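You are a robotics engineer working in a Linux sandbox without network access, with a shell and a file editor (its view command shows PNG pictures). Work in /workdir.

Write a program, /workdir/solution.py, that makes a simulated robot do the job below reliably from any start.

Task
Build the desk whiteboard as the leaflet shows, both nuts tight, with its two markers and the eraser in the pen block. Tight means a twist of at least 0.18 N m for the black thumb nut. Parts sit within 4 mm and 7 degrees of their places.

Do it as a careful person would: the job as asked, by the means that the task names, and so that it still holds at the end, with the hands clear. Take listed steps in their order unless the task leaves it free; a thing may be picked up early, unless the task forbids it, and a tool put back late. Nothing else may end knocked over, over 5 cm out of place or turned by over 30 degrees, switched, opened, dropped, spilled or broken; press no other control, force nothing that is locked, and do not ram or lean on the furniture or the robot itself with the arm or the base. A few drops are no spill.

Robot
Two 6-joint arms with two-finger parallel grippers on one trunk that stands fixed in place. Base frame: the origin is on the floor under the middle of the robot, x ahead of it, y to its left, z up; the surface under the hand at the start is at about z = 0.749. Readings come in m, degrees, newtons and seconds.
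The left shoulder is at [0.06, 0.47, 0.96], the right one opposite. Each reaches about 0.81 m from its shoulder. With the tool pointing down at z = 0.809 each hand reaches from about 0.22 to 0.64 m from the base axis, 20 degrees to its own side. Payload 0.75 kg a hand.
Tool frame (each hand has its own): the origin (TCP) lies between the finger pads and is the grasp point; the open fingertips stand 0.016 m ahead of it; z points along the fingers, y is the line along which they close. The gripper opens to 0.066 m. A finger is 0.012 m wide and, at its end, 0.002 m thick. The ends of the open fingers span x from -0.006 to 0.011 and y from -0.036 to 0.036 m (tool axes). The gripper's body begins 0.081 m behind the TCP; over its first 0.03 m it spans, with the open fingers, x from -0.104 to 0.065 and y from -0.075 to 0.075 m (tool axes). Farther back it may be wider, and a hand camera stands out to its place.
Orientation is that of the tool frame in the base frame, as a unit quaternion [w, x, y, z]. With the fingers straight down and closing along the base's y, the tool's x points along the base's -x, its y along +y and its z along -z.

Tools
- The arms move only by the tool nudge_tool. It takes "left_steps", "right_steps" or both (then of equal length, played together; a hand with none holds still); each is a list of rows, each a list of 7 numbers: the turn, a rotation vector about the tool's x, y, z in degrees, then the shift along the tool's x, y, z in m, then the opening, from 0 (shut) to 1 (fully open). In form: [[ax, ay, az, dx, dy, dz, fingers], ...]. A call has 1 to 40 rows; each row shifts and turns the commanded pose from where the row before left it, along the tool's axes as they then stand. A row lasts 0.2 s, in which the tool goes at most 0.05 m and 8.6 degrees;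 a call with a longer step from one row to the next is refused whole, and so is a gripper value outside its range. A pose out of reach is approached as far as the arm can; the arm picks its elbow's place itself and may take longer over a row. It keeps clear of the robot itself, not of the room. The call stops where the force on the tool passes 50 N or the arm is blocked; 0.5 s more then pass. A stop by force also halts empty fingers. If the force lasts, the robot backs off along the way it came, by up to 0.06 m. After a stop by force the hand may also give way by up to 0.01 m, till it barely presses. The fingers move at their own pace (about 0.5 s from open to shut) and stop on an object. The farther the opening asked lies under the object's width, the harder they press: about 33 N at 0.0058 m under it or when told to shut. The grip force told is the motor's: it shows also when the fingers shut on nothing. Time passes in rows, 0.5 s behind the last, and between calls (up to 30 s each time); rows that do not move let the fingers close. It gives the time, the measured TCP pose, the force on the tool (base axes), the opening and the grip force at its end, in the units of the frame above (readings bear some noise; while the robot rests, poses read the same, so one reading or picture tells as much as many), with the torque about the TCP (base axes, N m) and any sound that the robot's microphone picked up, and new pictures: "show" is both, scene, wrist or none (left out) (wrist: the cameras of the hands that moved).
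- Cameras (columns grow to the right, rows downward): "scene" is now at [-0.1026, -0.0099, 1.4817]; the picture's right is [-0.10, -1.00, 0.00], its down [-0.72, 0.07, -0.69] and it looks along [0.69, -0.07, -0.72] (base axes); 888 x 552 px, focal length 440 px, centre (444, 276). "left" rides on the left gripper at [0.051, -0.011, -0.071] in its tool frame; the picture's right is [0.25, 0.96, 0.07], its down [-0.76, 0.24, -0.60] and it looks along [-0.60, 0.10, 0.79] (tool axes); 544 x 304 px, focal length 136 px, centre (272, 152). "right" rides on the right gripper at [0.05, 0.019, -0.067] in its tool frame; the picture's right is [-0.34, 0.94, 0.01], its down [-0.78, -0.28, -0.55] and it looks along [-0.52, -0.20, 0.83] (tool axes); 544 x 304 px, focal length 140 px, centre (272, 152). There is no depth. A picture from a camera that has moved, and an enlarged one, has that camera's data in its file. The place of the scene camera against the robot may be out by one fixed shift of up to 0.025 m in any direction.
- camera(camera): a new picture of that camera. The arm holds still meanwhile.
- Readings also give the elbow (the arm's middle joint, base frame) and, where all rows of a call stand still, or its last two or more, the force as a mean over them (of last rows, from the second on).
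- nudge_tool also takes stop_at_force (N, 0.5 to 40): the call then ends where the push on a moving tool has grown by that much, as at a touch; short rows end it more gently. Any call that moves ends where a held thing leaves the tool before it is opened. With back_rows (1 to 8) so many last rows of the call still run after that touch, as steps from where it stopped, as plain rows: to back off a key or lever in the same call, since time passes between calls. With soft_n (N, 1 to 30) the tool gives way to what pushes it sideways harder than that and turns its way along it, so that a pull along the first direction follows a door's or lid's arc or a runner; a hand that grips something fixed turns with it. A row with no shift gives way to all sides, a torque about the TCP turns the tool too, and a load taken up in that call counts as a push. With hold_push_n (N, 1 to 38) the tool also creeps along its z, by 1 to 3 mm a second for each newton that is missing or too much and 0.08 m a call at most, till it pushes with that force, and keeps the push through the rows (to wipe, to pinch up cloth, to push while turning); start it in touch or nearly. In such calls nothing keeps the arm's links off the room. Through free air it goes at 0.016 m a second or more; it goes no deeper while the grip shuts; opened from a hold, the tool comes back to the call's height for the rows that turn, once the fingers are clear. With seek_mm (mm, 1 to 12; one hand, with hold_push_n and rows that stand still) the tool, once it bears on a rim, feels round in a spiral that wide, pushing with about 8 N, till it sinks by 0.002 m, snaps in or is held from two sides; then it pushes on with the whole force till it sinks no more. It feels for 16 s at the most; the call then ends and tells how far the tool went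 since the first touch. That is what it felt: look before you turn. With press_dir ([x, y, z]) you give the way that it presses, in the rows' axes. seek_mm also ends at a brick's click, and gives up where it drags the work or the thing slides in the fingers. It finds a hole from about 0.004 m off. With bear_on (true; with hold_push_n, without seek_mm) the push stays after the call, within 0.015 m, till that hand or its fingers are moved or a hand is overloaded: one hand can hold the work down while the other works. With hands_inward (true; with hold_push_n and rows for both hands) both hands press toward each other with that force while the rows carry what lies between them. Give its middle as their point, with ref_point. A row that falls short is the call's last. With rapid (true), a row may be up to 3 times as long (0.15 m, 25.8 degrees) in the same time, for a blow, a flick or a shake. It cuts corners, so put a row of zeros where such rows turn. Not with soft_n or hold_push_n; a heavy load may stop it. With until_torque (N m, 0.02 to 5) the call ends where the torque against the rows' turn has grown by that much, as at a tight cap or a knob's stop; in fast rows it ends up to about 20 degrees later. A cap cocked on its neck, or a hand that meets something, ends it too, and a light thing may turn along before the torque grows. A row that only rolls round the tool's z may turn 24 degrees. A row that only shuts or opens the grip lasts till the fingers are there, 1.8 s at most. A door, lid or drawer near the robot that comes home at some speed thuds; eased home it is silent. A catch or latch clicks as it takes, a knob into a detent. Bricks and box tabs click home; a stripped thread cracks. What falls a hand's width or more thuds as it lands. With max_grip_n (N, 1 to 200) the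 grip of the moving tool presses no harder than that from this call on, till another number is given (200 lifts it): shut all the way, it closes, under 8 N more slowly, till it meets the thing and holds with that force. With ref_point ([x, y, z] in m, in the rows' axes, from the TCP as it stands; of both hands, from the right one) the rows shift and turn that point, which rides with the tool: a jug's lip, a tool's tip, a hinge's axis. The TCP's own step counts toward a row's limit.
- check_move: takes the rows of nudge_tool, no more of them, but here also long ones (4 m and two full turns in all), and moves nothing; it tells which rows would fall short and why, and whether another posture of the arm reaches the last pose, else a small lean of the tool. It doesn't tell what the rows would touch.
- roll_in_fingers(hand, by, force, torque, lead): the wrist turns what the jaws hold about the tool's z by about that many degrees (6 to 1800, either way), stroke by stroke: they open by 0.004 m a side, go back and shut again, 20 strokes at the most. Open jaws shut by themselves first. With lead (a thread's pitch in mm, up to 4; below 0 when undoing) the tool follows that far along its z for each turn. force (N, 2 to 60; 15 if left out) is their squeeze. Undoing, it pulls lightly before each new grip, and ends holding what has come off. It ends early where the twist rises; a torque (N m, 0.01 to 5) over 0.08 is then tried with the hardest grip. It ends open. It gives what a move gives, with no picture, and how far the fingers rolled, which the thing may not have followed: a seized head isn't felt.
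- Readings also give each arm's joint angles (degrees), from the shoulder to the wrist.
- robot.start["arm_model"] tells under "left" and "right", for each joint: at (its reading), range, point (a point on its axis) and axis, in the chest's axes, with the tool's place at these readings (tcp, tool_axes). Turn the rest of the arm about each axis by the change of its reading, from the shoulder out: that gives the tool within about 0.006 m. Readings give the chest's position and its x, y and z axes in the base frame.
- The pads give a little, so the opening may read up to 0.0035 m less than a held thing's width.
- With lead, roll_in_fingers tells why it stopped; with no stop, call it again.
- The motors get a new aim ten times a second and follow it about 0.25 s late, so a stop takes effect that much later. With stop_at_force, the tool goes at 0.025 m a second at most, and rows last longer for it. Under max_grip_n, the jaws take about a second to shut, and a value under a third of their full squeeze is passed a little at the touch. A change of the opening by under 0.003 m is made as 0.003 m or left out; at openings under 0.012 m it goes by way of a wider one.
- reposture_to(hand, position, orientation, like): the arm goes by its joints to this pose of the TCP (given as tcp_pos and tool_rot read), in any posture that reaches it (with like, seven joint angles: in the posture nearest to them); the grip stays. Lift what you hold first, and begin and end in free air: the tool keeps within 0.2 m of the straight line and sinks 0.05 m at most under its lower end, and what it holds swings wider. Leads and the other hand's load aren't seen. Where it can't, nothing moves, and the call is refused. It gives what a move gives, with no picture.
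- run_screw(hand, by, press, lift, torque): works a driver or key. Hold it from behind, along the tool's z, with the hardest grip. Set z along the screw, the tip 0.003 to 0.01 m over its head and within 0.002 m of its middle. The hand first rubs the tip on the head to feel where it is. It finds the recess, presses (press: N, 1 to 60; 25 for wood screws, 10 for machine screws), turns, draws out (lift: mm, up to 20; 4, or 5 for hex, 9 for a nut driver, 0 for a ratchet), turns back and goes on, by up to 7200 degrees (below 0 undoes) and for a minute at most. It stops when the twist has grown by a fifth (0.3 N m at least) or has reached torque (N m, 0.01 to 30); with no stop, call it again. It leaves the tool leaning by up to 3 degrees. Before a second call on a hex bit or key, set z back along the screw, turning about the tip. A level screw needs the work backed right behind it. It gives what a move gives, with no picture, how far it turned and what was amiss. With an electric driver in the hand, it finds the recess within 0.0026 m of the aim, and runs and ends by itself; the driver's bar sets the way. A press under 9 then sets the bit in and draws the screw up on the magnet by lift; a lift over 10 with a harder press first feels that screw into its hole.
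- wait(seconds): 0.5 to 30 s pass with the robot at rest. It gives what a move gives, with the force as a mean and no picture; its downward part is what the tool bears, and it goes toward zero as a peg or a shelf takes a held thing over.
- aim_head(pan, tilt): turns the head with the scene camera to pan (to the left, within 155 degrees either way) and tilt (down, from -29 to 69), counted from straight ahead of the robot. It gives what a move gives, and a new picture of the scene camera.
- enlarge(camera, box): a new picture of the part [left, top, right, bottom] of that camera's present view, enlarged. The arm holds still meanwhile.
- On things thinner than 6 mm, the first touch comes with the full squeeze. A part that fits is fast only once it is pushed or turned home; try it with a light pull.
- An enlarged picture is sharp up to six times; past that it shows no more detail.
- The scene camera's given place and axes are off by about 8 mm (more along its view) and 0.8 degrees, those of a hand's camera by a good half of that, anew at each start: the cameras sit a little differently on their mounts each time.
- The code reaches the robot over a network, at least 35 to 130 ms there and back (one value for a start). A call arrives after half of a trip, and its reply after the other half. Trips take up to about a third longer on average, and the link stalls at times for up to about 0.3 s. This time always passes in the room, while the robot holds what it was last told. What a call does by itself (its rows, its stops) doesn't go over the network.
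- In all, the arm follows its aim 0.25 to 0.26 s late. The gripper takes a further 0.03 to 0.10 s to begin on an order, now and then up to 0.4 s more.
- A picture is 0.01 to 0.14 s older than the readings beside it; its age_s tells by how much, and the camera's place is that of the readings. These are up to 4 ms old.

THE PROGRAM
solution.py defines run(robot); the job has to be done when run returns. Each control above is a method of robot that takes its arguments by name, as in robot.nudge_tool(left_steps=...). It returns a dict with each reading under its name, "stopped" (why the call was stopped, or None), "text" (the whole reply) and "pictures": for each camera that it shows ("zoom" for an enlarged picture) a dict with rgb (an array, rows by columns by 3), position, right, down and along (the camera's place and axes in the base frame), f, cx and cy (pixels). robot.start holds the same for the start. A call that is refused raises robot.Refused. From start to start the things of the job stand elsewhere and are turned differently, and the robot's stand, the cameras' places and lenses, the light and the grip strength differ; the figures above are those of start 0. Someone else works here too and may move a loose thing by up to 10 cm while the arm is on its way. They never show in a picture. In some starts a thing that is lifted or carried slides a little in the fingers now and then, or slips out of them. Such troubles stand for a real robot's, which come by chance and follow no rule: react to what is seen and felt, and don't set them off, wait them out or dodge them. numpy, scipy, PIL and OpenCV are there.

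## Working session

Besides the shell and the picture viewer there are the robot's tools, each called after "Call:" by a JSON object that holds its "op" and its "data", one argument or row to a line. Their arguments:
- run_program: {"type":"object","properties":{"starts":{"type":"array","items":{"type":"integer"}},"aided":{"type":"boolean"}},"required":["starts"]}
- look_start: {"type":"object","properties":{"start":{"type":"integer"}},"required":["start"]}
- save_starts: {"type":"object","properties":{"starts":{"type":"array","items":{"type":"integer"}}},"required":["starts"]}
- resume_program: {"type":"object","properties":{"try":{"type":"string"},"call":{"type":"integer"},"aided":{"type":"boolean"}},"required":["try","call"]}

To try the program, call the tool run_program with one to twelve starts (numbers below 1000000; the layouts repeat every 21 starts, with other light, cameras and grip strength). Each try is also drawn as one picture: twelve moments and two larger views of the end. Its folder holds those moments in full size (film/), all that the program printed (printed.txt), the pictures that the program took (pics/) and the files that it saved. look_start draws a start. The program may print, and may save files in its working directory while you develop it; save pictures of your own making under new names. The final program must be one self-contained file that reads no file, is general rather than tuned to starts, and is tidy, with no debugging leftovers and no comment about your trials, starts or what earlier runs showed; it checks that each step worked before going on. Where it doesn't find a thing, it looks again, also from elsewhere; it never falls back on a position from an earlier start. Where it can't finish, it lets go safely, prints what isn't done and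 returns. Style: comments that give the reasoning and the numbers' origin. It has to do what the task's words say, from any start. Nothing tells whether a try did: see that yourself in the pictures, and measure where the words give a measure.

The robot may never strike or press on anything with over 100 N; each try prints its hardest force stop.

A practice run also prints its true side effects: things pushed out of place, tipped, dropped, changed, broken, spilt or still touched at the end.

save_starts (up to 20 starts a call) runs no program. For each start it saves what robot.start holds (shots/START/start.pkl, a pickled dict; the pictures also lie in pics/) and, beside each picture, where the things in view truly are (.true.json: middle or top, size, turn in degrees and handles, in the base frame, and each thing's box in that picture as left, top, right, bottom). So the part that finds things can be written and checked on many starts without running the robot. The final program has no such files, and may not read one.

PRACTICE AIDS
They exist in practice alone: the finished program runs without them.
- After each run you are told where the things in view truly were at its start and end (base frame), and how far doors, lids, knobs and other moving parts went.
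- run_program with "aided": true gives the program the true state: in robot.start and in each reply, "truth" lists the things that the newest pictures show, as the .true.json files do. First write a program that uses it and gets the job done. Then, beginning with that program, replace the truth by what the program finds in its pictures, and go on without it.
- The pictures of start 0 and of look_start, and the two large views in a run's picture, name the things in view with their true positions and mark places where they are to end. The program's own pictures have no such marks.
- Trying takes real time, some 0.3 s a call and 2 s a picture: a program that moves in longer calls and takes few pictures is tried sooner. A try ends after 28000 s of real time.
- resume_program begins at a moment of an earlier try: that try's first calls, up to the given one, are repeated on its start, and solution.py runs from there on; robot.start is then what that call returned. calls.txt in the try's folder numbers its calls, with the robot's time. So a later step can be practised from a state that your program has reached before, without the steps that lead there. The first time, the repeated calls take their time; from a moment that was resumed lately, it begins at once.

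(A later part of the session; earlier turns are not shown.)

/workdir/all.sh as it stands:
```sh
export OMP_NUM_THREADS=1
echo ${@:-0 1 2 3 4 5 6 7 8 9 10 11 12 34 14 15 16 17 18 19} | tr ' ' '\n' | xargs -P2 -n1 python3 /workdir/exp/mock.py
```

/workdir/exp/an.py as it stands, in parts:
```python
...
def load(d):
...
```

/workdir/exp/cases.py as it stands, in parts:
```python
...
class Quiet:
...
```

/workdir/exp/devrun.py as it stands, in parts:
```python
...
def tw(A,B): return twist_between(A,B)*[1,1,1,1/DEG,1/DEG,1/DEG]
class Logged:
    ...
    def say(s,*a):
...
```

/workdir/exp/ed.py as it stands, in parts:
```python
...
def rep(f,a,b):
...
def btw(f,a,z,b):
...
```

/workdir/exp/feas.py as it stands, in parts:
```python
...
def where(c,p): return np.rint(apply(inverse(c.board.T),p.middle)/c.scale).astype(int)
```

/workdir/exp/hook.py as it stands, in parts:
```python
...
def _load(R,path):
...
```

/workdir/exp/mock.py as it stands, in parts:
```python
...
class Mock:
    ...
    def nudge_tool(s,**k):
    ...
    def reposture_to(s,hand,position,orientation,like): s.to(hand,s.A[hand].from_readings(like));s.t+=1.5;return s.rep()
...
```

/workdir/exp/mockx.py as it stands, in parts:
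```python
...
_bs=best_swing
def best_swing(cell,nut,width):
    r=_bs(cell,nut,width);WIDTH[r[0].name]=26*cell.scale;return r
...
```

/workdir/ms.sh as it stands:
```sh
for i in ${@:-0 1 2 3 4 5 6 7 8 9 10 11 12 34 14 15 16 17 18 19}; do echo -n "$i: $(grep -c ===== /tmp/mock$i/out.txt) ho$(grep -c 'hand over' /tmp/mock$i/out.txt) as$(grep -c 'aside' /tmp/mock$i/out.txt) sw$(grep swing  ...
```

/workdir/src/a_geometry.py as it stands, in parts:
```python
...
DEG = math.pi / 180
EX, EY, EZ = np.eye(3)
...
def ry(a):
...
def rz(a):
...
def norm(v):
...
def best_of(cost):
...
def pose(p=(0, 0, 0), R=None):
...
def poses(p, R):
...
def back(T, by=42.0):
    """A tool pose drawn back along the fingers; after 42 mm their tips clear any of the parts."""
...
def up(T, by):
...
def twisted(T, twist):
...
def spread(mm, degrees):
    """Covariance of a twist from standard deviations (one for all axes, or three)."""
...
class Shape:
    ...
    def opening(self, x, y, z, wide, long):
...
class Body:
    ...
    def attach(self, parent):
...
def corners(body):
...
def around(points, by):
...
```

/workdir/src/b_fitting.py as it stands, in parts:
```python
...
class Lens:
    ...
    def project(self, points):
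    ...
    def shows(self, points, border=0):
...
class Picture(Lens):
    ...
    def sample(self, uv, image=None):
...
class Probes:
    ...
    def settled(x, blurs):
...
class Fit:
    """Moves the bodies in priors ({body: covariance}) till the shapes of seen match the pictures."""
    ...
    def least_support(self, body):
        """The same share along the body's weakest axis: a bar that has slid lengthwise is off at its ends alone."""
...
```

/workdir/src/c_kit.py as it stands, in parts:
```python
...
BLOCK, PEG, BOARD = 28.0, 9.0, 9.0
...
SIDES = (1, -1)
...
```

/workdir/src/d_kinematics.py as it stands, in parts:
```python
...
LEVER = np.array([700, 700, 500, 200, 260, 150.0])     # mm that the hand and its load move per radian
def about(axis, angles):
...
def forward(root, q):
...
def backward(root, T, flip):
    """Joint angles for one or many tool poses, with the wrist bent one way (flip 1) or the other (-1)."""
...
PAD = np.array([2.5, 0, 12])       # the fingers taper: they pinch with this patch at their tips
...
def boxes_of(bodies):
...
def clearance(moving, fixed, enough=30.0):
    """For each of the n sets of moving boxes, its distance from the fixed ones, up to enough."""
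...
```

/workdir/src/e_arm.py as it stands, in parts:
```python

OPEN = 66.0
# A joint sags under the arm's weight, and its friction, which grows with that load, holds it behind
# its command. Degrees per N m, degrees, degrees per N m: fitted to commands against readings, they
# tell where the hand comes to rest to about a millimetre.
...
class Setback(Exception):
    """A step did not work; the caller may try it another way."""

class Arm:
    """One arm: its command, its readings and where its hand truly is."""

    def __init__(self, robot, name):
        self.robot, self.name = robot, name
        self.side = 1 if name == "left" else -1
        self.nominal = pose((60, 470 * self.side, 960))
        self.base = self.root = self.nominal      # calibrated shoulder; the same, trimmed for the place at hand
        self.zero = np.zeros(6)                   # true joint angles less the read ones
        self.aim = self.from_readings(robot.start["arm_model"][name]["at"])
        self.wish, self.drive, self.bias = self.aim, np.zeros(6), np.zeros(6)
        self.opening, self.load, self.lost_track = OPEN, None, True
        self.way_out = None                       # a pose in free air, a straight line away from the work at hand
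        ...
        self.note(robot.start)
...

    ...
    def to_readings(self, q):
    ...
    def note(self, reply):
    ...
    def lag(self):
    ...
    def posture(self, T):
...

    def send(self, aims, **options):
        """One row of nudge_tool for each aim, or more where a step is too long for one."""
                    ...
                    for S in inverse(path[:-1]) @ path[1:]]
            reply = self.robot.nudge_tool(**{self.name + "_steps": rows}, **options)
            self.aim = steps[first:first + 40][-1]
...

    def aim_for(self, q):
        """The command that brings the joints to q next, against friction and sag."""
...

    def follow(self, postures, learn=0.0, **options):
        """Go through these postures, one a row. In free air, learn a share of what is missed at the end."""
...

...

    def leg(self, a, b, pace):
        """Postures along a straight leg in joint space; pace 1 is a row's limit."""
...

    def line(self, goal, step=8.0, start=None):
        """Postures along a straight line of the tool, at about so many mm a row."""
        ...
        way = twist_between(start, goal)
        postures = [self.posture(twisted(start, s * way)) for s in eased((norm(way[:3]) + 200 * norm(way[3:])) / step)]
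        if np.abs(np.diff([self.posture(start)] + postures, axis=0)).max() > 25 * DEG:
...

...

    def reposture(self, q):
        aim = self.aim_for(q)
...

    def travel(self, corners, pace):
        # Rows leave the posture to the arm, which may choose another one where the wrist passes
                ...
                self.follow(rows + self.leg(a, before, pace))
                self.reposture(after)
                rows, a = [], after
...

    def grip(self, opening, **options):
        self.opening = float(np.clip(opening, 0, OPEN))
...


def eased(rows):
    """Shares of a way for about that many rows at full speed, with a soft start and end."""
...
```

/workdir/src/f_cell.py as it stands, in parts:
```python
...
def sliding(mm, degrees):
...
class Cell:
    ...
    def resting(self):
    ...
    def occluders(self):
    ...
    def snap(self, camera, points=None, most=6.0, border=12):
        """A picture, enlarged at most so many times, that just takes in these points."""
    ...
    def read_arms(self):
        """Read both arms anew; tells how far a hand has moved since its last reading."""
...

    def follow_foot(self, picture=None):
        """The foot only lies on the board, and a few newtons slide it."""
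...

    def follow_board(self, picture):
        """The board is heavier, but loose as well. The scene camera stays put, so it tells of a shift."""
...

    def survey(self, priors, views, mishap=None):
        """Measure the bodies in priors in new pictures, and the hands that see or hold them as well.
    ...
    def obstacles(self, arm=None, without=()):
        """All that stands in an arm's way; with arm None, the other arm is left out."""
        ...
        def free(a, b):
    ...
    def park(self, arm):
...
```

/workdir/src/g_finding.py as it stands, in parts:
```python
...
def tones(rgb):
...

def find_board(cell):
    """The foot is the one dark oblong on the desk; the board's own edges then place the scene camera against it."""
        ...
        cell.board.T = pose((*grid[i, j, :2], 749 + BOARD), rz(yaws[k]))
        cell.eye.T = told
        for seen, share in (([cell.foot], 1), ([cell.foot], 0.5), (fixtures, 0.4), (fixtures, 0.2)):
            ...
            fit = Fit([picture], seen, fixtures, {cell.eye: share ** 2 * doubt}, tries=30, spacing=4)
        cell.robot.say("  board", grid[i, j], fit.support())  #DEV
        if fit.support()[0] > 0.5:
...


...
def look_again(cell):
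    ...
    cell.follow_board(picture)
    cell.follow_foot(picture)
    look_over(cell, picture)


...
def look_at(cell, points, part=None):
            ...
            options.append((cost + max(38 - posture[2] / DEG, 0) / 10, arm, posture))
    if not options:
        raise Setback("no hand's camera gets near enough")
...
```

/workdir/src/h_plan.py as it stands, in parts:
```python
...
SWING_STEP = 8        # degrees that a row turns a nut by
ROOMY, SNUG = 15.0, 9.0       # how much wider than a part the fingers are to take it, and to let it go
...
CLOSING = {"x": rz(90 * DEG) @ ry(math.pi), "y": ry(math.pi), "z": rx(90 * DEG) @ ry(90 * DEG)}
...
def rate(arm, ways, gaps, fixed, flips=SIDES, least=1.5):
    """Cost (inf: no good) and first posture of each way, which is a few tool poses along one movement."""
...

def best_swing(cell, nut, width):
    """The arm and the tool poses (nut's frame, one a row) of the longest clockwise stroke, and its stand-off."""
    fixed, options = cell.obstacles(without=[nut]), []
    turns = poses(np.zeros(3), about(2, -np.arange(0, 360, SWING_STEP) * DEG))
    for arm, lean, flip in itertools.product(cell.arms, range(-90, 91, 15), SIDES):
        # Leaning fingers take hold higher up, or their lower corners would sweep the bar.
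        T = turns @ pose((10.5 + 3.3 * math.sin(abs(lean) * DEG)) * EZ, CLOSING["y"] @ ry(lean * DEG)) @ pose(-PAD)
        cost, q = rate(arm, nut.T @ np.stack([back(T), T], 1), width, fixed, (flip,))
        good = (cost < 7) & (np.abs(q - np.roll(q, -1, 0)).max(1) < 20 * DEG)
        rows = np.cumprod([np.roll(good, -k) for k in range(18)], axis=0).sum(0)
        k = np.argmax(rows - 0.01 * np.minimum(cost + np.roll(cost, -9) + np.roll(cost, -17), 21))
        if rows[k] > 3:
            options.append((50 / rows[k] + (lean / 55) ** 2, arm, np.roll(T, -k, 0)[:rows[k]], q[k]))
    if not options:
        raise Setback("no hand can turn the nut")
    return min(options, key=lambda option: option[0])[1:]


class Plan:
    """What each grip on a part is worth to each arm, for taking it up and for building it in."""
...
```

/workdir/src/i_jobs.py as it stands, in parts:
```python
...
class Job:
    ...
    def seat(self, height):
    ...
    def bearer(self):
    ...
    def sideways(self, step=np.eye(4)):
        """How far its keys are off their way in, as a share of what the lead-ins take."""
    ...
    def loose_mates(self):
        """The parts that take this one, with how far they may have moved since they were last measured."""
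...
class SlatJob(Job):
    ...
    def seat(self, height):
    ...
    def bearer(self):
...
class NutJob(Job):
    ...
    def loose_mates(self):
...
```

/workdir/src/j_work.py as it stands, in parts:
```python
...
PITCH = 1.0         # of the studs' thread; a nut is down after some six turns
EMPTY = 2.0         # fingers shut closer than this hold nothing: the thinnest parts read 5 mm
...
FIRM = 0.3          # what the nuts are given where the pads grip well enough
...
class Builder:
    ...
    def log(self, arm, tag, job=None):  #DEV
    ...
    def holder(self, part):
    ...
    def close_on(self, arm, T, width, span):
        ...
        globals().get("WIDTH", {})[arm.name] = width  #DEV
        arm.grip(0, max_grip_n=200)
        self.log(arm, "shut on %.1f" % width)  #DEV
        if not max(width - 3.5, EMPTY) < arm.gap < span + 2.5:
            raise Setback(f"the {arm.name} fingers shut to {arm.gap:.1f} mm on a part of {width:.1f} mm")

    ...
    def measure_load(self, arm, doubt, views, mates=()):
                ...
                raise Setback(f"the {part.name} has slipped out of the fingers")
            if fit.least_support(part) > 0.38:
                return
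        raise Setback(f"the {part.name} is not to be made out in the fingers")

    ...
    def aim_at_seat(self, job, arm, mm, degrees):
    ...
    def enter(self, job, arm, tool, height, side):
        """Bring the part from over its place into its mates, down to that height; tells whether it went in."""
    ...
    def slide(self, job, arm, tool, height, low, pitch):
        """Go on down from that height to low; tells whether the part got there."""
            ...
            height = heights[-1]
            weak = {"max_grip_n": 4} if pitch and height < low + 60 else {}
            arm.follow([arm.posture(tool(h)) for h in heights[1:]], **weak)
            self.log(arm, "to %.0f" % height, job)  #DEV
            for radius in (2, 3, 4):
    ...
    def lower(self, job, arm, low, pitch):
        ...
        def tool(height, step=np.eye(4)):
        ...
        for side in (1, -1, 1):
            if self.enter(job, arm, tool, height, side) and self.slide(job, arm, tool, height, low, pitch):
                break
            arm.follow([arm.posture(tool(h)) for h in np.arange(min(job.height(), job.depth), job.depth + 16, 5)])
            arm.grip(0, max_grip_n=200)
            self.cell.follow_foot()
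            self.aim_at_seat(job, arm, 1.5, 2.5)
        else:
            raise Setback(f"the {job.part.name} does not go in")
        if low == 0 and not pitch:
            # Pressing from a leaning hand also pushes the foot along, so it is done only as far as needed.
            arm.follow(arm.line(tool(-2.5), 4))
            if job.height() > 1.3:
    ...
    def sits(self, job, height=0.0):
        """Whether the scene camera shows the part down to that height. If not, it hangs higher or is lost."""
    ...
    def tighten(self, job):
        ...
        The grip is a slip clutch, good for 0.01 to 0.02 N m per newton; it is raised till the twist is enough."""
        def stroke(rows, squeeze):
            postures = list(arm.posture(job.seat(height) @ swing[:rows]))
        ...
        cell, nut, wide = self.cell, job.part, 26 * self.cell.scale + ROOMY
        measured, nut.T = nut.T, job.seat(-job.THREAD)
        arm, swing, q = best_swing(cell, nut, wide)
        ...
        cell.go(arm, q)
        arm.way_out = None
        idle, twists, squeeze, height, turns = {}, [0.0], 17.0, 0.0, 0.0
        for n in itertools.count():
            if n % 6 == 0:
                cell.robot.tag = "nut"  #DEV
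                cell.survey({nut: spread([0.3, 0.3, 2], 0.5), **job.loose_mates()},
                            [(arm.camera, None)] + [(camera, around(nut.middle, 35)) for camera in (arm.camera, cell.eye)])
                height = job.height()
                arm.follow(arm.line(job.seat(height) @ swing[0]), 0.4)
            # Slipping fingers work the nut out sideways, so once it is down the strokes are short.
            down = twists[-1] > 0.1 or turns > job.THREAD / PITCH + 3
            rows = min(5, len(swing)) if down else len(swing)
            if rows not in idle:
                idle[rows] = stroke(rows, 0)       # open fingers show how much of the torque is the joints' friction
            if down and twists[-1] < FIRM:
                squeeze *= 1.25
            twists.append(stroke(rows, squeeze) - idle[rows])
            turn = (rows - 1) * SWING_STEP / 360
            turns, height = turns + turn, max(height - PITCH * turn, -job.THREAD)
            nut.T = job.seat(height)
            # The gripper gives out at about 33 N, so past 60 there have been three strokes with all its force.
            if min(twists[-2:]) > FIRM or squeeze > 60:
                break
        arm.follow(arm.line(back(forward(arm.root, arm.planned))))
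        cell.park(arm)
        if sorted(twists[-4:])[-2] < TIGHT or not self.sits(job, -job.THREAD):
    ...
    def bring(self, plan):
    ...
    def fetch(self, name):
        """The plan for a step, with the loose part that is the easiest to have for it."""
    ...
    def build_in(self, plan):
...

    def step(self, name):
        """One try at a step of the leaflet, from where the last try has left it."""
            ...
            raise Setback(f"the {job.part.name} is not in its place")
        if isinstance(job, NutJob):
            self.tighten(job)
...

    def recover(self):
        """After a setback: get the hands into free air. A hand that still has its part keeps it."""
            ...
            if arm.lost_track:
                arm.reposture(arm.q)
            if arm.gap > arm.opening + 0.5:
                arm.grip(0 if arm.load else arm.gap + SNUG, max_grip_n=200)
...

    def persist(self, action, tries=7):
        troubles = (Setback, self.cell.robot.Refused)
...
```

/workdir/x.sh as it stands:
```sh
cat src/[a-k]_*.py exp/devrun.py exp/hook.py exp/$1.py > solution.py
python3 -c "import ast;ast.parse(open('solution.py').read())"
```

```bash
cd /workdir && grep -n "^LEVER" src/*.py; grep -n "def support" -A22 src/b_fitting.py; python3 - <<'E'
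import re,glob,collections,numpy as np
D=collections.defaultdict(list)
for f in glob.glob('runs/029*/out.txt')+glob.glob('runs/031*/out.txt'):
    for l in open(f):
        m=re.match(r'\[(\d+) .*fit survey (hover|near|inside|nut) (.*?) trim',l)
        if m:
            n=int(m[1]);bad=('101' in f and n>490) or ('90' in f.split('start')[1] and n>1026) or ('110' in f and n>400)
            for nm,s,c in re.findall(r'([a-z]+) (\d\.\d+) (\d+)',m[3]):
                if nm in('sup','post','bar','block'): D[nm,bad].append((float(s),int(c)))
for k,v in sorted(D.items()): print(k,len(v),sorted(v)[:6],sorted(v)[-3:])
E
grep -n "survey hover\|  foot " runs/031_start101/out.txt | tail -8 | cut -c1-150
```

```text
src/d_kinematics.py:10:LEVER = np.array([700, 700, 500, 200, 260, 150.0])     # mm that the hand and its load move per radian
220:    def support(self, body=None, camera=None):
221-        """The share of the edge pieces that lie on an edge, and their number."""
222-        probes = [p for p in self.probes if body in (None, p.body) and camera in (None, p.picture.camera)]
223-        if not probes:
224-            return 0.0, 0
225-        weight = np.concatenate([p.weight for p in probes])
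226-        return float(np.concatenate([p.agreement() for p in probes]) @ weight / weight.sum()), len(weight)
227-
228-    def least_support(self, body):
229-        """The same share along the body's weakest axis: a bar that has slid lengthwise is off at its ends alone."""
230-        good, total = np.full(3, 1.5), np.full(3, 3.0)      # an axis that hardly shows counts as a half
231-        for p in self.probes:
232-            if p.body is body:
233-                good += (p.agreement() * p.weight) @ p.facing ** 2
234-                total += p.weight @ p.facing ** 2
235-        return float((good / total).min())
236-
237-    def merit(self, body=None, chance=0.35):
238-        """How many more of the edge pieces lie on an edge than would by chance."""
239-        return float(sum((p.agreement() - chance) @ (p.weight / p.crowding())
240-                         for p in self.probes if body in (None, p.body)))
241-
242-    def covariance(self, node):
('bar', False) 41 [(0.79, 239), (0.81, 206), (0.81, 236), (0.81, 240), (0.82, 218), (0.82, 261)] [(0.91, 388), (0.91, 396), (0.95, 177)]
('bar', True) 35 [(0.25, 204), (0.32, 208), (0.32, 216), (0.33, 201), (0.34, 198), (0.35, 212)] [(0.93, 397), (0.93, 397), (0.94, 390)]
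('block', False) 12 [(0.71, 200), (0.73, 215), (0.73, 223), (0.74, 333), (0.75, 339), (0.78, 340)] [(0.88, 50), (0.92, 55), (0.94, 100)]
('post', False) 145 [(0.43, 57), (0.62, 100), (0.62, 122), (0.63, 111), (0.64, 33), (0.65, 57)] [(0.95, 210), (0.96, 5), (0.96, 50)]
('post', True) 101 [(0.0, 3), (0.06, 181), (0.06, 186), (0.06, 191), (0.06, 193), (0.07, 185)] [(0.86, 184), (0.86, 186), (0.87, 102)]
('sup', False) 120 [(0.66, 684), (0.68, 678), (0.68, 754), (0.69, 601), (0.69, 703), (0.7, 518)] [(0.86, 146), (0.87, 123), (0.88, 108)]
('sup', True) 54 [(0.23, 359), (0.23, 363), (0.24, 379), (0.25, 370), (0.26, 437), (0.26, 595)] [(0.82, 805), (0.83, 451), (0.83, 484)]
307:[411 t572 w856 c70]     foot [ 0.26 -0.08  0.02] [2.21 0.23 0.6 ] 0.76 226
344:[462 t654 w959 c77]   fit survey hover sup 0.77 495 cork 0.81 260 post 0.62 100 post 0.85 211 trim[-0.82  0.28  0.39 -0.06 -0.12 -0.12]
400:[515 t731 w1143 c81]     foot [-8.77  4.5   0.68] [-6.56  4.73  1.28] 0.19 224
412:[527 t757 w1177 c86]   fit survey hover sup 0.24 379 cork 0.40 216 post 0.56 13 post 0.07 207 trim[ 0.59 -0.3   0.16  0.19  0.1  -0.09]
461:[565 t807 w1281 c89]     foot [ 1.61 -0.2   1.42] [-4.95  4.53  2.7 ] 0.18 222
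467:[572 t825 w1306 c92]   fit survey hover sup 0.25 370 cork 0.42 223 post 0.52 15 post 0.06 193 trim[-0.39  0.06  0.12  0.01  0.07  0.09]
492:[594 t853 w1372 c94]     foot [-3.16  0.74 -2.04] [-8.11  5.26  0.66] 0.17 228
498:[601 t868 w1396 c96]   fit survey hover sup 0.28 392 cork 0.48 246 post 0.44 29 post 0.06 191 trim[-0.23  0.59 -0.71  0.09 -0.02  0.03]
```

```bash
cd /workdir && cat exp/ed.py && cat > /tmp/e1.py <<'E'
exec(open('/workdir/exp/ed.py').read())
f='e_arm'
rep(f,'''class Arm:
''','''class Stopped(Setback):
    """An arm's move has been cut short."""


class Arm:
''')
rep(f,"self.opening, self.load, self.lost_track = OPEN, None, True","self.opening, self.squeeze, self.load, self.lost_track = OPEN, FULL, None, True")
rep(f,"OPEN = 66.0\n","OPEN = 66.0\nFULL, WEAK = 200, 4      # limits of the grip (N): none, and one that lets a part pivot between the fingers\n")
rep(f,"def send(self, aims, **options):","def send(self, aims):")
btw(f,"            reply = self.robot.nudge_tool(","    def aim_for",'''            reply = self.robot.nudge_tool(**{self.name + "_steps": rows}, max_grip_n=self.squeeze)
            self.aim = steps[first:first + 40][-1]
            if self.squeeze == WEAK and "left the tool" in (reply["stopped"] or ""):
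                # Weak fingers are slow and lose touch with a pivoting part at times, which does no harm.
                self.command(self.aim)
            else:
                self.heed(reply)

    def command(self, aim):
        """Set the command by the joints. Rows only change it, so this is also the way to make it known."""
        T = forward(self.nominal, aim)
        x, y, z, w = Rotation.from_matrix(T[:3, :3]).as_quat().tolist()
        self.lost_track = True      # in case the move is refused
        self.heed(self.robot.reposture_to(hand=self.name, position=(T[:3, 3] / 1000).tolist(),
                                          orientation=[w, x, y, z], like=self.to_readings(aim)))
        self.aim, self.lost_track = aim, False

    def heed(self, reply):
        self.note(reply)
        if reply["stopped"]:
            self.aim = self.wish = self.read
            self.lost_track = True
            if self.way_out is None:
                self.way_out = up(back(self.hand.T, 30), 30)
            raise Stopped(f"the {self.name} arm was stopped: {reply['stopped']}")

    def relax(self):
        """Command the posture that the arm has, so that it presses on nothing."""
        self.bias, self.drive, self.wish = np.zeros(6), np.zeros(6), self.read
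        self.command(self.aim_for(self.q))

''')
btw(f,"    def follow(self","    def leg(",'''    def follow(self, postures, learn=0.0, opening=None):
        """Go through these postures, one a row, once the fingers have that opening.

        In free air, learn a share of what is missed at the end."""
        pause, self.opening = ([], self.opening) if opening is None else ([self.aim], opening)
        self.send(pause + [self.aim_for(q) for q in postures])
        self.bias = np.clip(self.bias + learn * (self.read - self.wish), -1.2 * DEG, 1.2 * DEG)

''')
btw(f,"        postures = [self.posture(twisted(start, s * way))","            raise Setback",'''        rows = max(norm(way[:3]) + 200 * norm(way[3:]), effort(self.posture(goal) - self.posture(start)) / 2) / step
        postures = [self.posture(twisted(start, s * way)) for s in eased(rows)]
        if np.abs(np.diff([self.posture(start)] + postures, axis=0)).max() > 25 * DEG:
''')
btw(f,"    def reposture(self","    def travel(","")
rep(f,"self.reposture(after)","self.command(self.aim_for(after))")
btw(f,"    def grip(self","def eased",'''    def grip(self, opening):
        self.opening, self.squeeze = float(np.clip(opening, 0, OPEN)), FULL
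        self.send([self.aim] * 2)


def effort(step):
    """How far the busiest joint alone would move the fingers in this step.

    The joints trail their commands by different times. So where they work against each other, the
    fingers stray from their way by up to a quarter of a row's effort."""
    return (np.abs(step) * LEVER * (1, 1, 1, 1, 1, 0.7)).max(-1)


def gently(postures):
    """The way through these postures, from the first one, in rows with an effort of 15 mm."""
    rows = np.r_[0, np.cumsum(effort(np.diff(postures, axis=0)))] / 15
    return np.column_stack([np.interp(eased(rows[-1]) * rows[-1], rows, joint) for joint in postures.T])


''')
f='f_cell'
rep(f,"            arm.reposture(arm.q)\n","            arm.relax()\n")
btw(f,"    def follow_foot(","    def follow_board","")
f='g_finding'
btw(f,"def find_board(cell):","        cell.eye.T = told",'''def foot_guesses(picture, most):
    """Where the foot may lie, turned by at most so many degrees: it is the one dark oblong on the desk."""
    grid = np.moveaxis(np.mgrid[200:900:4, -560:560:4, 775:776], 0, -1)[:, :, 0]
    shade = tones(picture.sample(picture.project(grid)[0]))[..., 2]
    yaws, contrast = np.arange(-most, most + 1, 2) * DEG, []
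    for yaw in yaws:
        xy = np.moveaxis(np.mgrid[-180:181:4, -180:181:4], 0, -1) @ rz(yaw)[:2, :2]
        out = np.concatenate([xy, -xy], -1) - (66, 146, 66, 146)
        masks = [out.max(-1) < -6] + [(out[..., k] > 0) & (out.max(-1) < 18) for k in range(4)]
        inside, *rims = (cv2.filter2D(shade, -1, mask / mask.sum()) for mask in masks)
        contrast.append((np.min(rims, axis=0) + np.mean(rims, axis=0) / 2 - 1.5 * inside) * picture.shows(grid, 60))
    contrast = np.array(contrast)
    for _ in range(4):
        k, i, j = best_of(-contrast)
        contrast[max(k - 6, 0):k + 7, max(i - 8, 0):i + 8, max(j - 8, 0):j + 8] = 0
        yield grid[i, j, :2], rz(yaws[k])


def follow_foot(cell, picture=None):
    """The foot only lies on the board: a few newtons slide it, and a knock may swing it far round."""
    def support(mm, degrees, tries):
        return Fit([picture], [foot], cell.occluders(), {foot: sliding(mm, degrees)}, tries=tries, spacing=6).support()[0]

    foot, before = cell.foot, cell.foot.T
    picture = picture or cell.snap(cell.eye, around(corners(foot), 10))
    found = [(support(3, 1.2, 12), foot.T)]
    if found[0][0] < 0.5:
        foot.T = before
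        picture = cell.snap(cell.eye, around(corners(foot), 130))
        for xy, R in [(before[:2, 3], before[:3, :3]), *foot_guesses(picture, 60)]:
            foot.T = pose((*xy, before[2, 3]), R)
            support(12, 4, 30)
            found.append((support(3, 1.2, 12) - 0.05, foot.T))
    best, foot.T = max(found, key=lambda option: option[0])
    cell.robot.say("    foot", tw(before, foot.T)[[0, 1, 5]], tw(cell.board.T, foot.T)[[0, 1, 5]], *("%.2f" % f[0] for f in found))  #DEV
    if best < 0.35:
        foot.T = before
        raise Setback("the foot is not to be made out")


def find_board(cell):
    """Find the foot; the board's own edges then place the scene camera against it."""
    picture, told, fixtures = cell.snap(cell.eye), cell.eye.T, [cell.foot, cell.board]
    for xy, R in foot_guesses(picture, 30):
        cell.board.T = pose((*xy, 749 + BOARD), R)
''')
rep(f,'"  board", grid[i, j],','"  board", xy,')
rep(f,"    cell.follow_foot(picture)\n","    follow_foot(cell, picture)\n")
f='h_plan'
btw(f,"def best_swing","    if not options:",'''def best_swing(cell, nut, width):
    """The arm and the tool poses (nut's frame) of the clockwise stroke that gets on fastest, and its stand-off."""
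    fixed, options = cell.obstacles(without=[nut]), []
    turns = poses(np.zeros(3), about(2, -np.arange(0, 360, SWING_STEP) * DEG))
    for arm, lean, flip in itertools.product(cell.arms, range(-90, 91, 15), SIDES):
        # Leaning fingers take hold higher up, or their lower corners would sweep the bar.
        T = turns @ pose((10.5 + 3.3 * math.sin(abs(lean) * DEG)) * EZ, CLOSING["y"] @ ry(lean * DEG)) @ pose(-PAD)
        cost, q = rate(arm, nut.T @ np.stack([back(T), T], 1), width, fixed, (flip,))
        at = backward(arm.base, nut.T @ T, flip)
        work, cost = effort(np.roll(at, -1, 0) - at), np.maximum(cost, np.roll(cost, -1))
        work = np.where((cost < 7) & (work < 90), work + 2 * cost, np.inf)
        # Shutting the fingers and coming to rest take as long as 150 mm of effort. A stroke has three steps or more.
        pace = ((150 + np.cumsum([np.roll(work, -k) for k in range(17)], 0)) / np.arange(1, 18)[:, None])[2:]
        steps, k = best_of(pace)
        if pace[steps, k] < np.inf:
            options.append((pace[steps, k] + (lean / 15) ** 2, arm, np.roll(T, -k, 0)[:steps + 4], q[k]))
''')
f='j_work'
rep(f,"arm.grip(0, max_grip_n=200)\n        self.log","arm.grip(0)\n        self.log")
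rep(f,'''            if fit.least_support(part) > 0.38:
                return
''','''            if any(fit.least_support(mate) < 0.27 for mate in mates):
                raise Setback(f"what takes the {part.name} has moved")
            if fit.least_support(part) > 0.38:
                return
''')
rep(f,'''            weak = {"max_grip_n": 4} if pitch and height < low + 60 else {}
            arm.follow([arm.posture(tool(h)) for h in heights[1:]], **weak)
''','''            arm.squeeze = WEAK if pitch and height < low + 60 else FULL
            arm.follow([arm.posture(tool(h)) for h in heights[1:]])
''')
btw(f,"            if self.enter(job, arm, tool, height, side) and","            self.aim_at_seat(job, arm, 1.5, 2.5)",'''            try:
                if self.enter(job, arm, tool, height, side) and self.slide(job, arm, tool, height, low, pitch):
                    break
            except Stopped:
                if arm.gap < EMPTY:
                    raise
                arm.relax()
            arm.follow([arm.posture(tool(h)) for h in np.arange(min(job.height(), job.depth), job.depth + 16, 5)])
            arm.grip(0)
            follow_foot(self.cell)
''')
rep(f,"        cell.follow_foot()\n","        follow_foot(cell)\n")
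btw(f,"        def stroke(rows, squeeze):","        measured, nut.T",'''        def stroke(steps, opening):
            way = job.seat(height) @ swing[:steps + 1]
            arm.squeeze, arm.way_out = squeeze, None
            arm.follow(gently(arm.posture(way)), opening=opening)
            torque, arm.squeeze, arm.way_out = arm.torque[2], FULL, back(way[-1])
            self.log(arm, "turns %d sq %.0f h %.1f twist %.3f" % (steps, squeeze, height, torque - idle.get(steps, torque)))  #DEV
            if arm.gap < 22 * cell.scale or arm.lag() > 14:
                raise Setback("the fingers are off the nut")
            arm.follow(gently(arm.posture(way[::-1])), 0.2, wide)
            arm.way_out = back(way[0])
            return torque

        cell, nut, wide = self.cell, job.part, 26 * self.cell.scale + ROOMY
''')
btw(f,"        arm.way_out = None\n        idle, twists","            nut.T = job.seat(height)",'''        idle, twists, squeeze, height, turns = {}, [0.0], 17.0, 0.0, 0.0
        for n in itertools.count():
            if n % 6 == 0:
                cell.robot.tag = "nut"  #DEV
                views = [(arm.camera, None)] + [(camera, around(nut.middle, 35)) for camera in (arm.camera, cell.eye)]
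                if cell.survey({nut: spread([0.3, 0.3, 2], 0.5), **job.loose_mates()}, views).support(nut)[0] < 0.38:
                    raise Setback("the nut is not where it was")
                height = job.height()
                arm.follow(arm.line(job.seat(height) @ swing[0]), 0.4)
            # Slipping fingers work the nut out sideways, so once it is down the strokes are short.
            down = twists[-1] > 0.1 or turns > job.THREAD / PITCH + 3
            steps = min(4, len(swing) - 1) if down else len(swing) - 1
            if steps not in idle:
                idle[steps] = stroke(steps, wide)       # open fingers show how much of the torque is the joints' friction
            if down and twists[-1] < FIRM:
                squeeze *= 1.25
            twists.append(stroke(steps, 0.0) - idle[steps])
            turn = steps * SWING_STEP / 360
            turns, height = turns + turn, max(height - PITCH * turn, -job.THREAD)
''')
rep(f,"        arm.follow(arm.line(back(forward(arm.root, arm.planned))))\n","        arm.follow(arm.line(arm.way_out))\n")
btw(f,"    def step(self, name):","        if isinstance(job, NutJob):",'''    def settled(self, job):
        """Whether the part is in its place. If it isn't, it counts among the loose ones again."""
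        job.part.found = job.part.sways = True
        job.part.attach(job.bearer())
        if not self.sits(job):
            job.part.attach(self.cell.board)
        return job.part.parent is not self.cell.board

    def step(self, name):
        """One try at a step of the leaflet, from where the last try has left it."""
        cell, job = self.cell, self.job
        for arm in cell.arms:
            cell.park(arm)
        if job and not job.part.found and job.sideways() < 6:
            self.settled(job)       # lost on its way in, it may have fallen into its place
        look_again(cell)
        if job is None or job.part.parent is cell.board:
            self.build_in(self.fetch(name))
        elif self.holder(job.part):
            self.bring(Plan(cell, job))
        job = self.job
        if not self.settled(job):
            raise Setback(f"the {job.part.name} is not in its place")
''')
btw(f,"    def recover(self):","    def persist(",'''    def lose_load(self, arm):
        if arm.load.parent is arm.hand:
            arm.load.attach(self.cell.board)
            arm.load.found = False
        arm.load = None

    def withdraw(self, arm):
        """Take the hand along its way out, if it has one; tells whether it came free."""
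        way_out, arm.way_out = arm.way_out, None
        try:
            if way_out is not None:
                arm.follow(arm.line(way_out))
            if arm.lag() < 10:
                return True
        except Stopped:
            pass
        arm.relax()
        return False

    def recover(self):
        """After a setback: get the hands into free air. A hand keeps its part, unless that is stuck fast."""
        cell = self.cell
        cell.read_arms()
        for arm in cell.arms:
            if arm.load and (arm.gap < EMPTY or arm.load.parent is not arm.hand):
                self.lose_load(arm)
        for arm in sorted(cell.arms, key=lambda arm: bool(arm.load)):
            if arm.lost_track or arm.lag() > 10:
                arm.relax()
            if arm.load and (self.withdraw(arm) or clearance(boxes_of([arm.load]), boxes_of(cell.resting()))[0] > 0):
                arm.grip(0)
                continue
            if arm.load:
                self.lose_load(arm)
                arm.way_out = back(arm.hand.T)
            if arm.gap > arm.opening + 0.5:
                arm.grip(arm.gap + SNUG)
            self.withdraw(arm)
            cell.park(arm)

''')
rep(f,"            arm.reposture(arm.q)\n","            arm.relax()\n")
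E
python3 /tmp/e1.py; grep -n "reposture\|max_grip\|follow_foot\|\.learn(" src/[a-k]_*.py exp/devrun.py exp/mock*.py exp/hook.py exp/seat.py | cut -c1-140; grep -n "class Fit" -A8 src/b_fitting.py; grep -n "def best_of" -A3 src/*.py
```

```text
exec(open('/workdir/exp/sub.py').read())
import re
def rep(f,a,b):
    p='/workdir/src/'+f+'.py';s=open(p).read();assert s.count(a)==1,(f,a,s.count(a));open(p,'w').write(s.replace(a,b))
def btw(f,a,z,b):
    p='/workdir/src/'+f+'.py';s=open(p).read();assert s.count(a)==1,(f,a,s.count(a));i=s.index(a);j=s.index(z,i+1);open(p,'w').write(s[:i]+b+s[j:])
src/e_arm.py:115:            reply = self.robot.nudge_tool(**{self.name + "_steps": rows}, max_grip_n=self.squeeze)
src/e_arm.py:128:        self.heed(self.robot.reposture_to(hand=self.name, position=(T[:3, 3] / 1000).tolist(),
src/g_finding.py:283:def follow_foot(cell, picture=None):
src/g_finding.py:355:    follow_foot(cell, picture)
src/j_work.py:211:            follow_foot(self.cell)
src/j_work.py:240:        follow_foot(cell)
src/k_run.py:7:            arm.reposture(arm.q)
exp/mock.py:30:    def reposture_to(s,hand,position,orientation,like): s.to(hand,s.A[hand].from_readings(like));s.t+=1.5;return s.rep()
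exp/mockx.py:12:Cell.follow_foot=lambda c,p=None:None
exp/seat.py:7:    cell.snap=lambda *a:pics[0];cell.follow_foot=lambda:0;L=[];cell.robot.say=lambda *a:L.append(' '.join(x.strip() for x in a
189:class Fit:
190-    """Moves the bodies in priors ({body: covariance}) till the shapes of seen match the pictures."""
191-
192-    def __init__(self, pictures, seen, others, priors, tries=12, rounds=3, spacing=9.0):
193-        self.free = list(priors)
194-        begin = [node.local.copy() for node in self.free]
195-        cov = np.zeros((6 * len(priors), 6 * len(priors)))
196-        for k, node in enumerate(self.free):
197-            cov[6 * k:6 * k + 6, 6 * k:6 * k + 6] = priors[node]
src/a_geometry.py:51:def best_of(cost):
src/a_geometry.py-52-    return np.unravel_index(np.argmin(cost), cost.shape)
src/a_geometry.py-53-
src/a_geometry.py-54-Traceback (most recent call last):
  File "/tmp/e1.py", line 276, in <module>
    rep(f,"            arm.reposture(arm.q)\n","            arm.relax()\n")
    ~~~^^^^^^^^^^^^^^^^^^^^^^^^^^^^^^^^^^^^^^^^^^^^^^^^^^^^^^^^^^^^^^^^^^^^
  File "<string>", line 4, in rep
AssertionError: ('j_work', '            arm.reposture(arm.q)\n', 0)
```

```bash
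cd /workdir && sed -i 's/arm.reposture(arm.q)/arm.relax()/' src/k_run.py && sed -i 's/^Cell.follow_foot=/follow_foot=/' exp/mockx.py && sed -i 's/cell.follow_foot=lambda:0/globals()["follow_foot"]=lambda c:0/' exp/seat.py && cat exp/cases.py exp/devrun.py exp/hook.py exp/full.py exp/replay.py | cut -c1-260; ls runs/031_start90/case | tail -3; ls runs/031_start101/case | tail -3
```

```text
exec(open('/workdir/exp/dev.py').read());exec(open('/workdir/exp/devrun.py').read());exec(open('/workdir/exp/hook.py').read())
class Quiet:
    tag='';verbose=False
    def say(s,*a):
        if s.verbose: print(*a)
    def fitlog(s,tag,fit,pics,text='',big=0):
        s.fit=fit
        if s.verbose: print(tag,'%.2f %d'%fit.support(),text)
_F={}
def case(path):
    path=glob.glob('/workdir/runs/'+path)[0] if path[0]!='/' else path
    d=path.split('/case/')[0]
    if d not in _F:
        F=sorted(glob.glob(d+'/pics/*.png'),key=lambda f:(int(os.path.basename(f).split('_')[0]),f))
        _F[d]=F[len(F)-sum(len(l['pics']) for l in pickle.load(open(d+'/log.pkl','rb'))[1]):]
    cell,args,pics=_load(Quiet(),path)
    pics=[Picture(dict(p,rgb=cv2.imread(_F[d][p['k']])[...,::-1]),c) for c,p in pics]
    cell.still_pictures=lambda v:pics
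    return cell,args,pics
def showfit(cell,pics,cols=2,w=750,things=None):
    fit=Fit(pics,things or cell.things(),cell.occluders(),{},tries=1,spacing=7)
    from plot import grid
    grid([cv2.resize(i,(w,int(w*i.shape[0]/i.shape[1])),interpolation=cv2.INTER_AREA) for i in [draw(fit,p,2) for p in pics]],cols,'/workdir/v/p.png')

import pickle,time,os,json,sys,traceback,glob
np.set_printoptions(precision=2,suppress=True,linewidth=200)
def draw(fit,pic,k=1,gamma=0.7):
    im=np.clip(255*(pic.rgb[...,::-1]/255.)**gamma,0,255).astype(np.uint8);im=cv2.resize(im,None,fx=k,fy=k,interpolation=cv2.INTER_CUBIC)
    for p in (fit.probes if fit else []):
        if p.picture is pic:
            for uv,a in zip(p.uv,p.agreement()):
                cv2.circle(im,tuple(int(x) for x in np.rint(((uv+.5)*k-.5)*8)),8,(0,255,0) if a>.5 else (0,200,255) if a>.2 else (0,0,255),-1,cv2.LINE_AA,3)
    return im
def tw(A,B): return twist_between(A,B)*[1,1,1,1/DEG,1/DEG,1/DEG]
class Logged:
    def __init__(s,robot):
        s._r=robot;s.start=robot.start;s.Refused=robot.Refused;s.log=[];s.tag='';s.extra={};s.out=open('out.txt','w');s.t=0;s.truth=[];s.t0=time.time();s.base=0;s.cell=None
        os.makedirs('fit',exist_ok=True)
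    def say(s,*a):
        print('[%d t%.0f w%.0f c%.0f]'%(s.base+len(s.log),s.t,time.time()-s.t0,time.process_time()),*a,file=s.out);s.out.flush()
    def fitlog(s,tag,fit,pics,text='',big=False):
        if fit: s.say('  fit',tag,'sup %.2f %d'%fit.support(),text)
        if big: return cv2.imwrite('fit/%04d_%s.jpg'%(s.base+len(s.log),tag),draw(fit,pics[0]))
        ims=[draw(fit,p) for p in pics];ims=[cv2.resize(i,(700,int(700*i.shape[0]/i.shape[1])),interpolation=cv2.INTER_AREA if i.shape[1]>700 else cv2.INTER_CUBIC) for i in ims]
        G=np.zeros((436*((len(ims)+1)//2),1400 if len(ims)>1 else 700,3),np.uint8)
        for k,i in enumerate(ims): G[k//2*436:k//2*436+min(436,i.shape[0]),k%2*700:k%2*700+700]=i[:436]
        cv2.imwrite('fit/%04d_%s.jpg'%(s.base+len(s.log),tag.replace(' ','_')),G,[cv2.IMWRITE_JPEG_QUALITY,85])
    def __getattr__(s,name):
        f=getattr(s._r,name)
        def call(**k):
            t0=time.time();r=f(**k);s.t=r.get('t',s.t);s.last=r
            s.log.append(dict(n=s.base+len(s.log)+1,name=name,tag=s.tag,args=k,extra=dict(s.extra),r={a:b for a,b in r.items() if a!='pictures'},dt=time.time()-t0,pics={c:{a:b for a,b in p.items() if a!='rgb'} for c,p in r.get('pictures',{}).items()}))
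            if r.get('truth'): s.truth=r['truth']
            odd=[l for l in r['text'].split('\n') if l and not l.startswith(('t:','left_','right_','chest','head pan','left joints','right joints','taken')) and 'of its own' not in l]
            if odd: s.say('  !!',name,odd)
            return r
        return call
    def save(s): pickle.dump(({a:({c:{x:y for x,y in p.items() if x!='rgb'} for c,p in b.items()} if a=='pictures' else b) for a,b in s.start.items()},s.log),open('log.pkl','wb'))
    def checkpoint(s,cell,tag):
        class P(pickle.Pickler):
            def persistent_id(_,o):
                if o is s: return 'robot'
                n=getattr(o,'__name__',None) if callable(o) else None
                if isinstance(n,str) and globals().get(n) is o and getattr(o,'__module__',None)==Body.__module__: return n
        P(open('state_%s_%d.pkl'%(tag.replace(' ','_'),s.base+len(s.log)),'wb')).dump(cell);s.save()
    def restore(s,path):
        class U(pickle.Unpickler):
            def persistent_load(_,n): return s if n=='robot' else globals()[n]
        s.base=int(path.split('_')[-1][:-4]);return U(open(path,'rb')).load()
KIND={'grooved post':'post','cross rail':'rail','cork strip':'cork','white panel':'panel','top bar':'bar','yellow sign':'sign','pen block':'block','slim blue marker':'marker','slim red marker':'marker','green eraser':'eraser','black thumb nut':'nut'}
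def true_pose(t):
    return pose([t['centre'][0]*1e3,t['centre'][1]*1e3,t['foot_top_z'][0]*1e3],rz((t['yaw']+(-90 if 'post' in t['name'] else 90))*DEG))
def cheat(cell,T):
    f=[t for t in T if 'foot' in t['name']][0];sc=[t for t in T if 'framing' in t['name']][0]['size'][0]/.76
    E=cell.eye.T;cell.rescale(sc);cell.board.T=true_pose(f);cell.eye.T=E
    for t in T:
        if t['name'] in KIND and t['tilt']<2:
            k=KIND[t['name']];p=Part(t['name'].replace('slim ','') if k=='marker' else k,globals()[k+'_shape'],sc,cell.board);p.T=true_pose(t);p.found=True;cell.parts.append(p)
MERITS=[];real_run=globals().get('run')
def run(robot):
    R=Logged(robot);g=globals();g['print']=lambda *a,**k:(__builtins__['print'] if isinstance(__builtins__,dict) else __builtins__.print)(*a,**{'file':R.out,**k})
    try: main(R)
    except Exception as e: R.say('CRASH',repr(e),' < '.join('%s:%d'%(f.name,f.lineno) for f in traceback.extract_tb(e.__traceback__)[::-1]))
    R.say('END');R.save()
def resume(R,pattern,only=None):
    b=R.restore(glob.glob('/workdir/runs/'+pattern)[0])
    if not b.done: b.persist(b.clear_the_back)
    for name in [n for n in STEPS if n not in b.done][:only]:
        R.say('=====',name);b.persist(lambda:b.step(name));R.checkpoint(b,name)
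_made=made
def made(recipe,scale):
    s=_made(recipe,scale);s.key=(recipe.__name__,float(scale));return s
_pinit=Picture.__init__
def _pi(self,data,camera): _pinit(self,data,camera);self.meta={a:b for a,b in data.items() if a!='rgb'}
Picture.__init__=_pi
_SH={}
def _dump(R,obj,path):
    class P(pickle.Pickler):
        def persistent_id(_,o):
            if o is R: return 'robot'
            if isinstance(o,Shape) and hasattr(o,'key'): return o.key
            n=getattr(o,'__name__',None) if callable(o) else None
            if isinstance(n,str) and globals().get(n) is o and getattr(o,'__module__',None)==Body.__module__: return n
    P(open(path,'wb')).dump(obj)
def _load(R,path):
    class U(pickle.Unpickler):
        def persistent_load(_,n):
            if isinstance(n,tuple):
                if n not in _SH: _SH[n]=made(globals()[n[0]],n[1])
                return _SH[n]
            return R if n=='robot' else globals()[n]
    return U(open(path,'rb')).load()
def _cp(s,b,tag): _dump(s,b,'state_%s_%d.pkl'%(tag.replace(' ','_'),s.base+len(s.log)));s.save()
def _rs(s,path): s.base=int(path.split('_')[-1][:-4]);return _load(s,path)
Logged.checkpoint=_cp;Logged.restore=_rs
_survey0=Cell.survey;_still0=Cell.still_pictures;_ARGS=[None]
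def _survey1(self,priors,views,mishap=None):
    _ARGS[0]=(priors,mishap)
    try: return _survey0(self,priors,views,mishap)
    finally: _ARGS[0]=None
def _still1(self,views):
    pics=_still0(self,views);R=self.robot
    if isinstance(R,Logged):
        os.makedirs('case',exist_ok=True);_dump(R,(self,_ARGS[0],[(p.camera,p.meta) for p in pics]),'case/%04d_%s.pkl'%(R.base+len(R.log),R.tag if _ARGS[0] else 'inspect'))
    return pics
Cell.survey=_survey1;Cell.still_pictures=_still1
_ga=Logged.__getattr__
def _ga1(s,name):
    f=_ga(s,name)
    def call(**k):
        r=f(**k)
        for c in sorted(r.get('pictures',{})): r['pictures'][c]['k']=s.__dict__.setdefault('np',0);s.np+=1
        return r
    return call
Logged.__getattr__=_ga1
def main(R): real_run(R)
def main(R):
    run_,a,b,names=json.load(open('/workdir/exp/replay.json'))
    st,log=pickle.load(open('/workdir/runs/%s/log.pkl'%run_,'rb'))
    def look(n):
        r=R.enlarge(camera='scene',box=[300,110,600,296]);cv2.imwrite('fit/%04d.jpg'%n,r['pictures']['zoom']['rgb'][...,::-1])
        for t in r.get('truth',[]):
            if any(k in t['name'] for k in names): R.say(n,t['name'],{k:v for k,v in t.items() if k not in('name','box','size')})
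    look(a)
    for c in log:
        if a<c['n']<=b and c['name'] in('nudge_tool','reposture_to'):
            getattr(R,c['name'])(**c['args']);look(c['n'])
1114_nut.pkl
1135_nut.pkl
1156_nut.pkl
0608_near.pkl
0626_held.pkl
0629_held.pkl
```

```bash
cd /workdir && sh x.sh full; ls runs/031_start90/film | tr '\n' ' '; cat > exp/ff.py <<'E'
exec(open('/workdir/exp/cases.py').read())
from plot import grid
ims=[]
for run,st in (('031_start90','state_left_nut*'),('031_start101','state_lower_rail*')):
    F=sorted(glob.glob('runs/%s/film/*.png'%run))
    L=pickle.load(open('runs/%s/log.pkl'%run,'rb'))[1];meta=[l['pics']['scene'] for l in L if 'scene' in l['pics']][0]
    for f in [f for f in F if os.path.basename(f)[0].isdigit()][-4:]:
        R=Quiet();R.verbose=True;b=_load(R,glob.glob('runs/%s/%s'%(run,st))[0]);cell=b.cell
        im=cv2.imread(f)[...,::-1];print(f,im.shape)
        im=cv2.resize(im,(888,552));pic=Picture(dict(meta,rgb=im),cell.eye);cell.snap=lambda *a:pic
        t=time.time()
        try: follow_foot(cell)
        except Setback as e: print(e)
        print('%.1fs'%(time.time()-t))
E
OMP_NUM_THREADS=1 python3 exp/ff.py
```

```text
00_0s.png 01_60s.png 02_102s.png 03_170s.png 04_290s.png 05_403s.png 06_631s.png 07_821s.png 08_1011s.png 09_1249s.png 10_1459s.png 11_1722s.png runs/031_start90/film/08_1011s.png (400, 640, 3)
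    foot [ 0.89  0.23 -0.01] [ 1.31 -0.03 -0.01] 0.72
0.0s
runs/031_start90/film/09_1249s.png (400, 640, 3)
    foot [ 0.94  0.18 -0.02] [ 1.37 -0.09 -0.02] 0.72
0.0s
runs/031_start90/film/10_1459s.png (400, 640, 3)
    foot [ 37.77  27.37 -41.12] [ 38.2   27.1  -41.12] 0.26 0.24 0.67 0.21 0.67 0.31
1.2s
runs/031_start90/film/11_1722s.png (400, 640, 3)
    foot [ 37.01  27.23 -40.97] [ 37.43  26.96 -40.97] 0.24 0.25 0.71 0.08 0.71 0.33
1.2s
runs/031_start101/film/08_515s.png (400, 640, 3)
    foot [-0.52 -0.76 -0.14] [ 1.43 -0.45  0.44] 0.53
0.0s
runs/031_start101/film/09_718s.png (400, 640, 3)
    foot [-29.2   25.04  30.84] [-27.25  25.35  31.43] 0.19 0.31 0.71 0.42 0.22 0.30
1.1s
runs/031_start101/film/10_795s.png (400, 640, 3)
    foot [-29.15  24.76  30.85] [-27.2   25.07  31.43] 0.15 0.24 0.63 0.21 0.24 0.19
1.1s
runs/031_start101/film/11_911s.png (400, 640, 3)
    foot [-29.49  24.71  30.79] [-27.54  25.02  31.38] 0.20 0.32 0.73 0.30 0.38 0.36
1.2s
```

```bash
cd /workdir && time sh all.sh 6 19 0 17 7 1 >/dev/null 2>&1; sh ms.sh 6 19 0 17 7 1; echo; for i in 6 19 0 17 7 1; do grep "swing\|=====.*\(right nut\|block\)" /tmp/mock$i/out.txt | sed -E 's/^\[[0-9]+ (t[0-9]+).*\] +(swing|=====)/\1/; s/ +/ /g' | tr '\n' ' '; echo; done
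```

```text
6: 14 ho6 as0 sw 112/15 48/45 c32] | 19: 14 ho8 as1 sw 56/60 80/15 c74] | 0: 14 ho5 as0 sw 72/30 136/0 c34] | 17: 14 ho7 as1 sw 64/45 80/15 c78] | 7: 14 ho9 as1 sw 72/30 56/45 c49] | 1: 14 ho9 as0 sw 48/30 56/30 c46] | 
t636 left 112 lean 15 [-33. 34. 46. 13. 93. -60.] t674 right nut t718 right 48 lean 45 [ 34. 35. 56. 28. 52. -41.] t760 block 
t651 left 56 lean 60 [-51. 39. 57. 51. 42. -63.] t713 right nut t744 right 80 lean 15 [ 20. 40. 33. 10. 96. -40.] t778 block 
t552 left 72 lean 30 [-55. 32. 53. 21. 74. -47.] t592 right nut t621 right 136 lean 0 [ 31. 34. 42. 0. 103. -139.] t660 block 
t686 left 64 lean 45 [-51. 38. 52. 35. 59. -53.] t735 right nut t766 right 80 lean 15 [ 23. 39. 38. 10. 92. -43.] t800 block 
t700 left 72 lean 30 [-39. 37. 47. 21. 74. -45.] t740 right nut t775 right 56 lean 45 [ 25. 35. 58. 33. 54. -51.] t819 block 
t666 left 48 lean 30 [-40. 43. 36. 16. 75. -32.] t704 right nut t739 right 56 lean 30 [ 26. 36. 48. 17. 70. -35.] t773 block 
real	2m54.346s
user	4m43.532s
sys	0m30.770s
```

```bash
cd /workdir && cp -r src bak/src_1500
```

```text
(no output)
```

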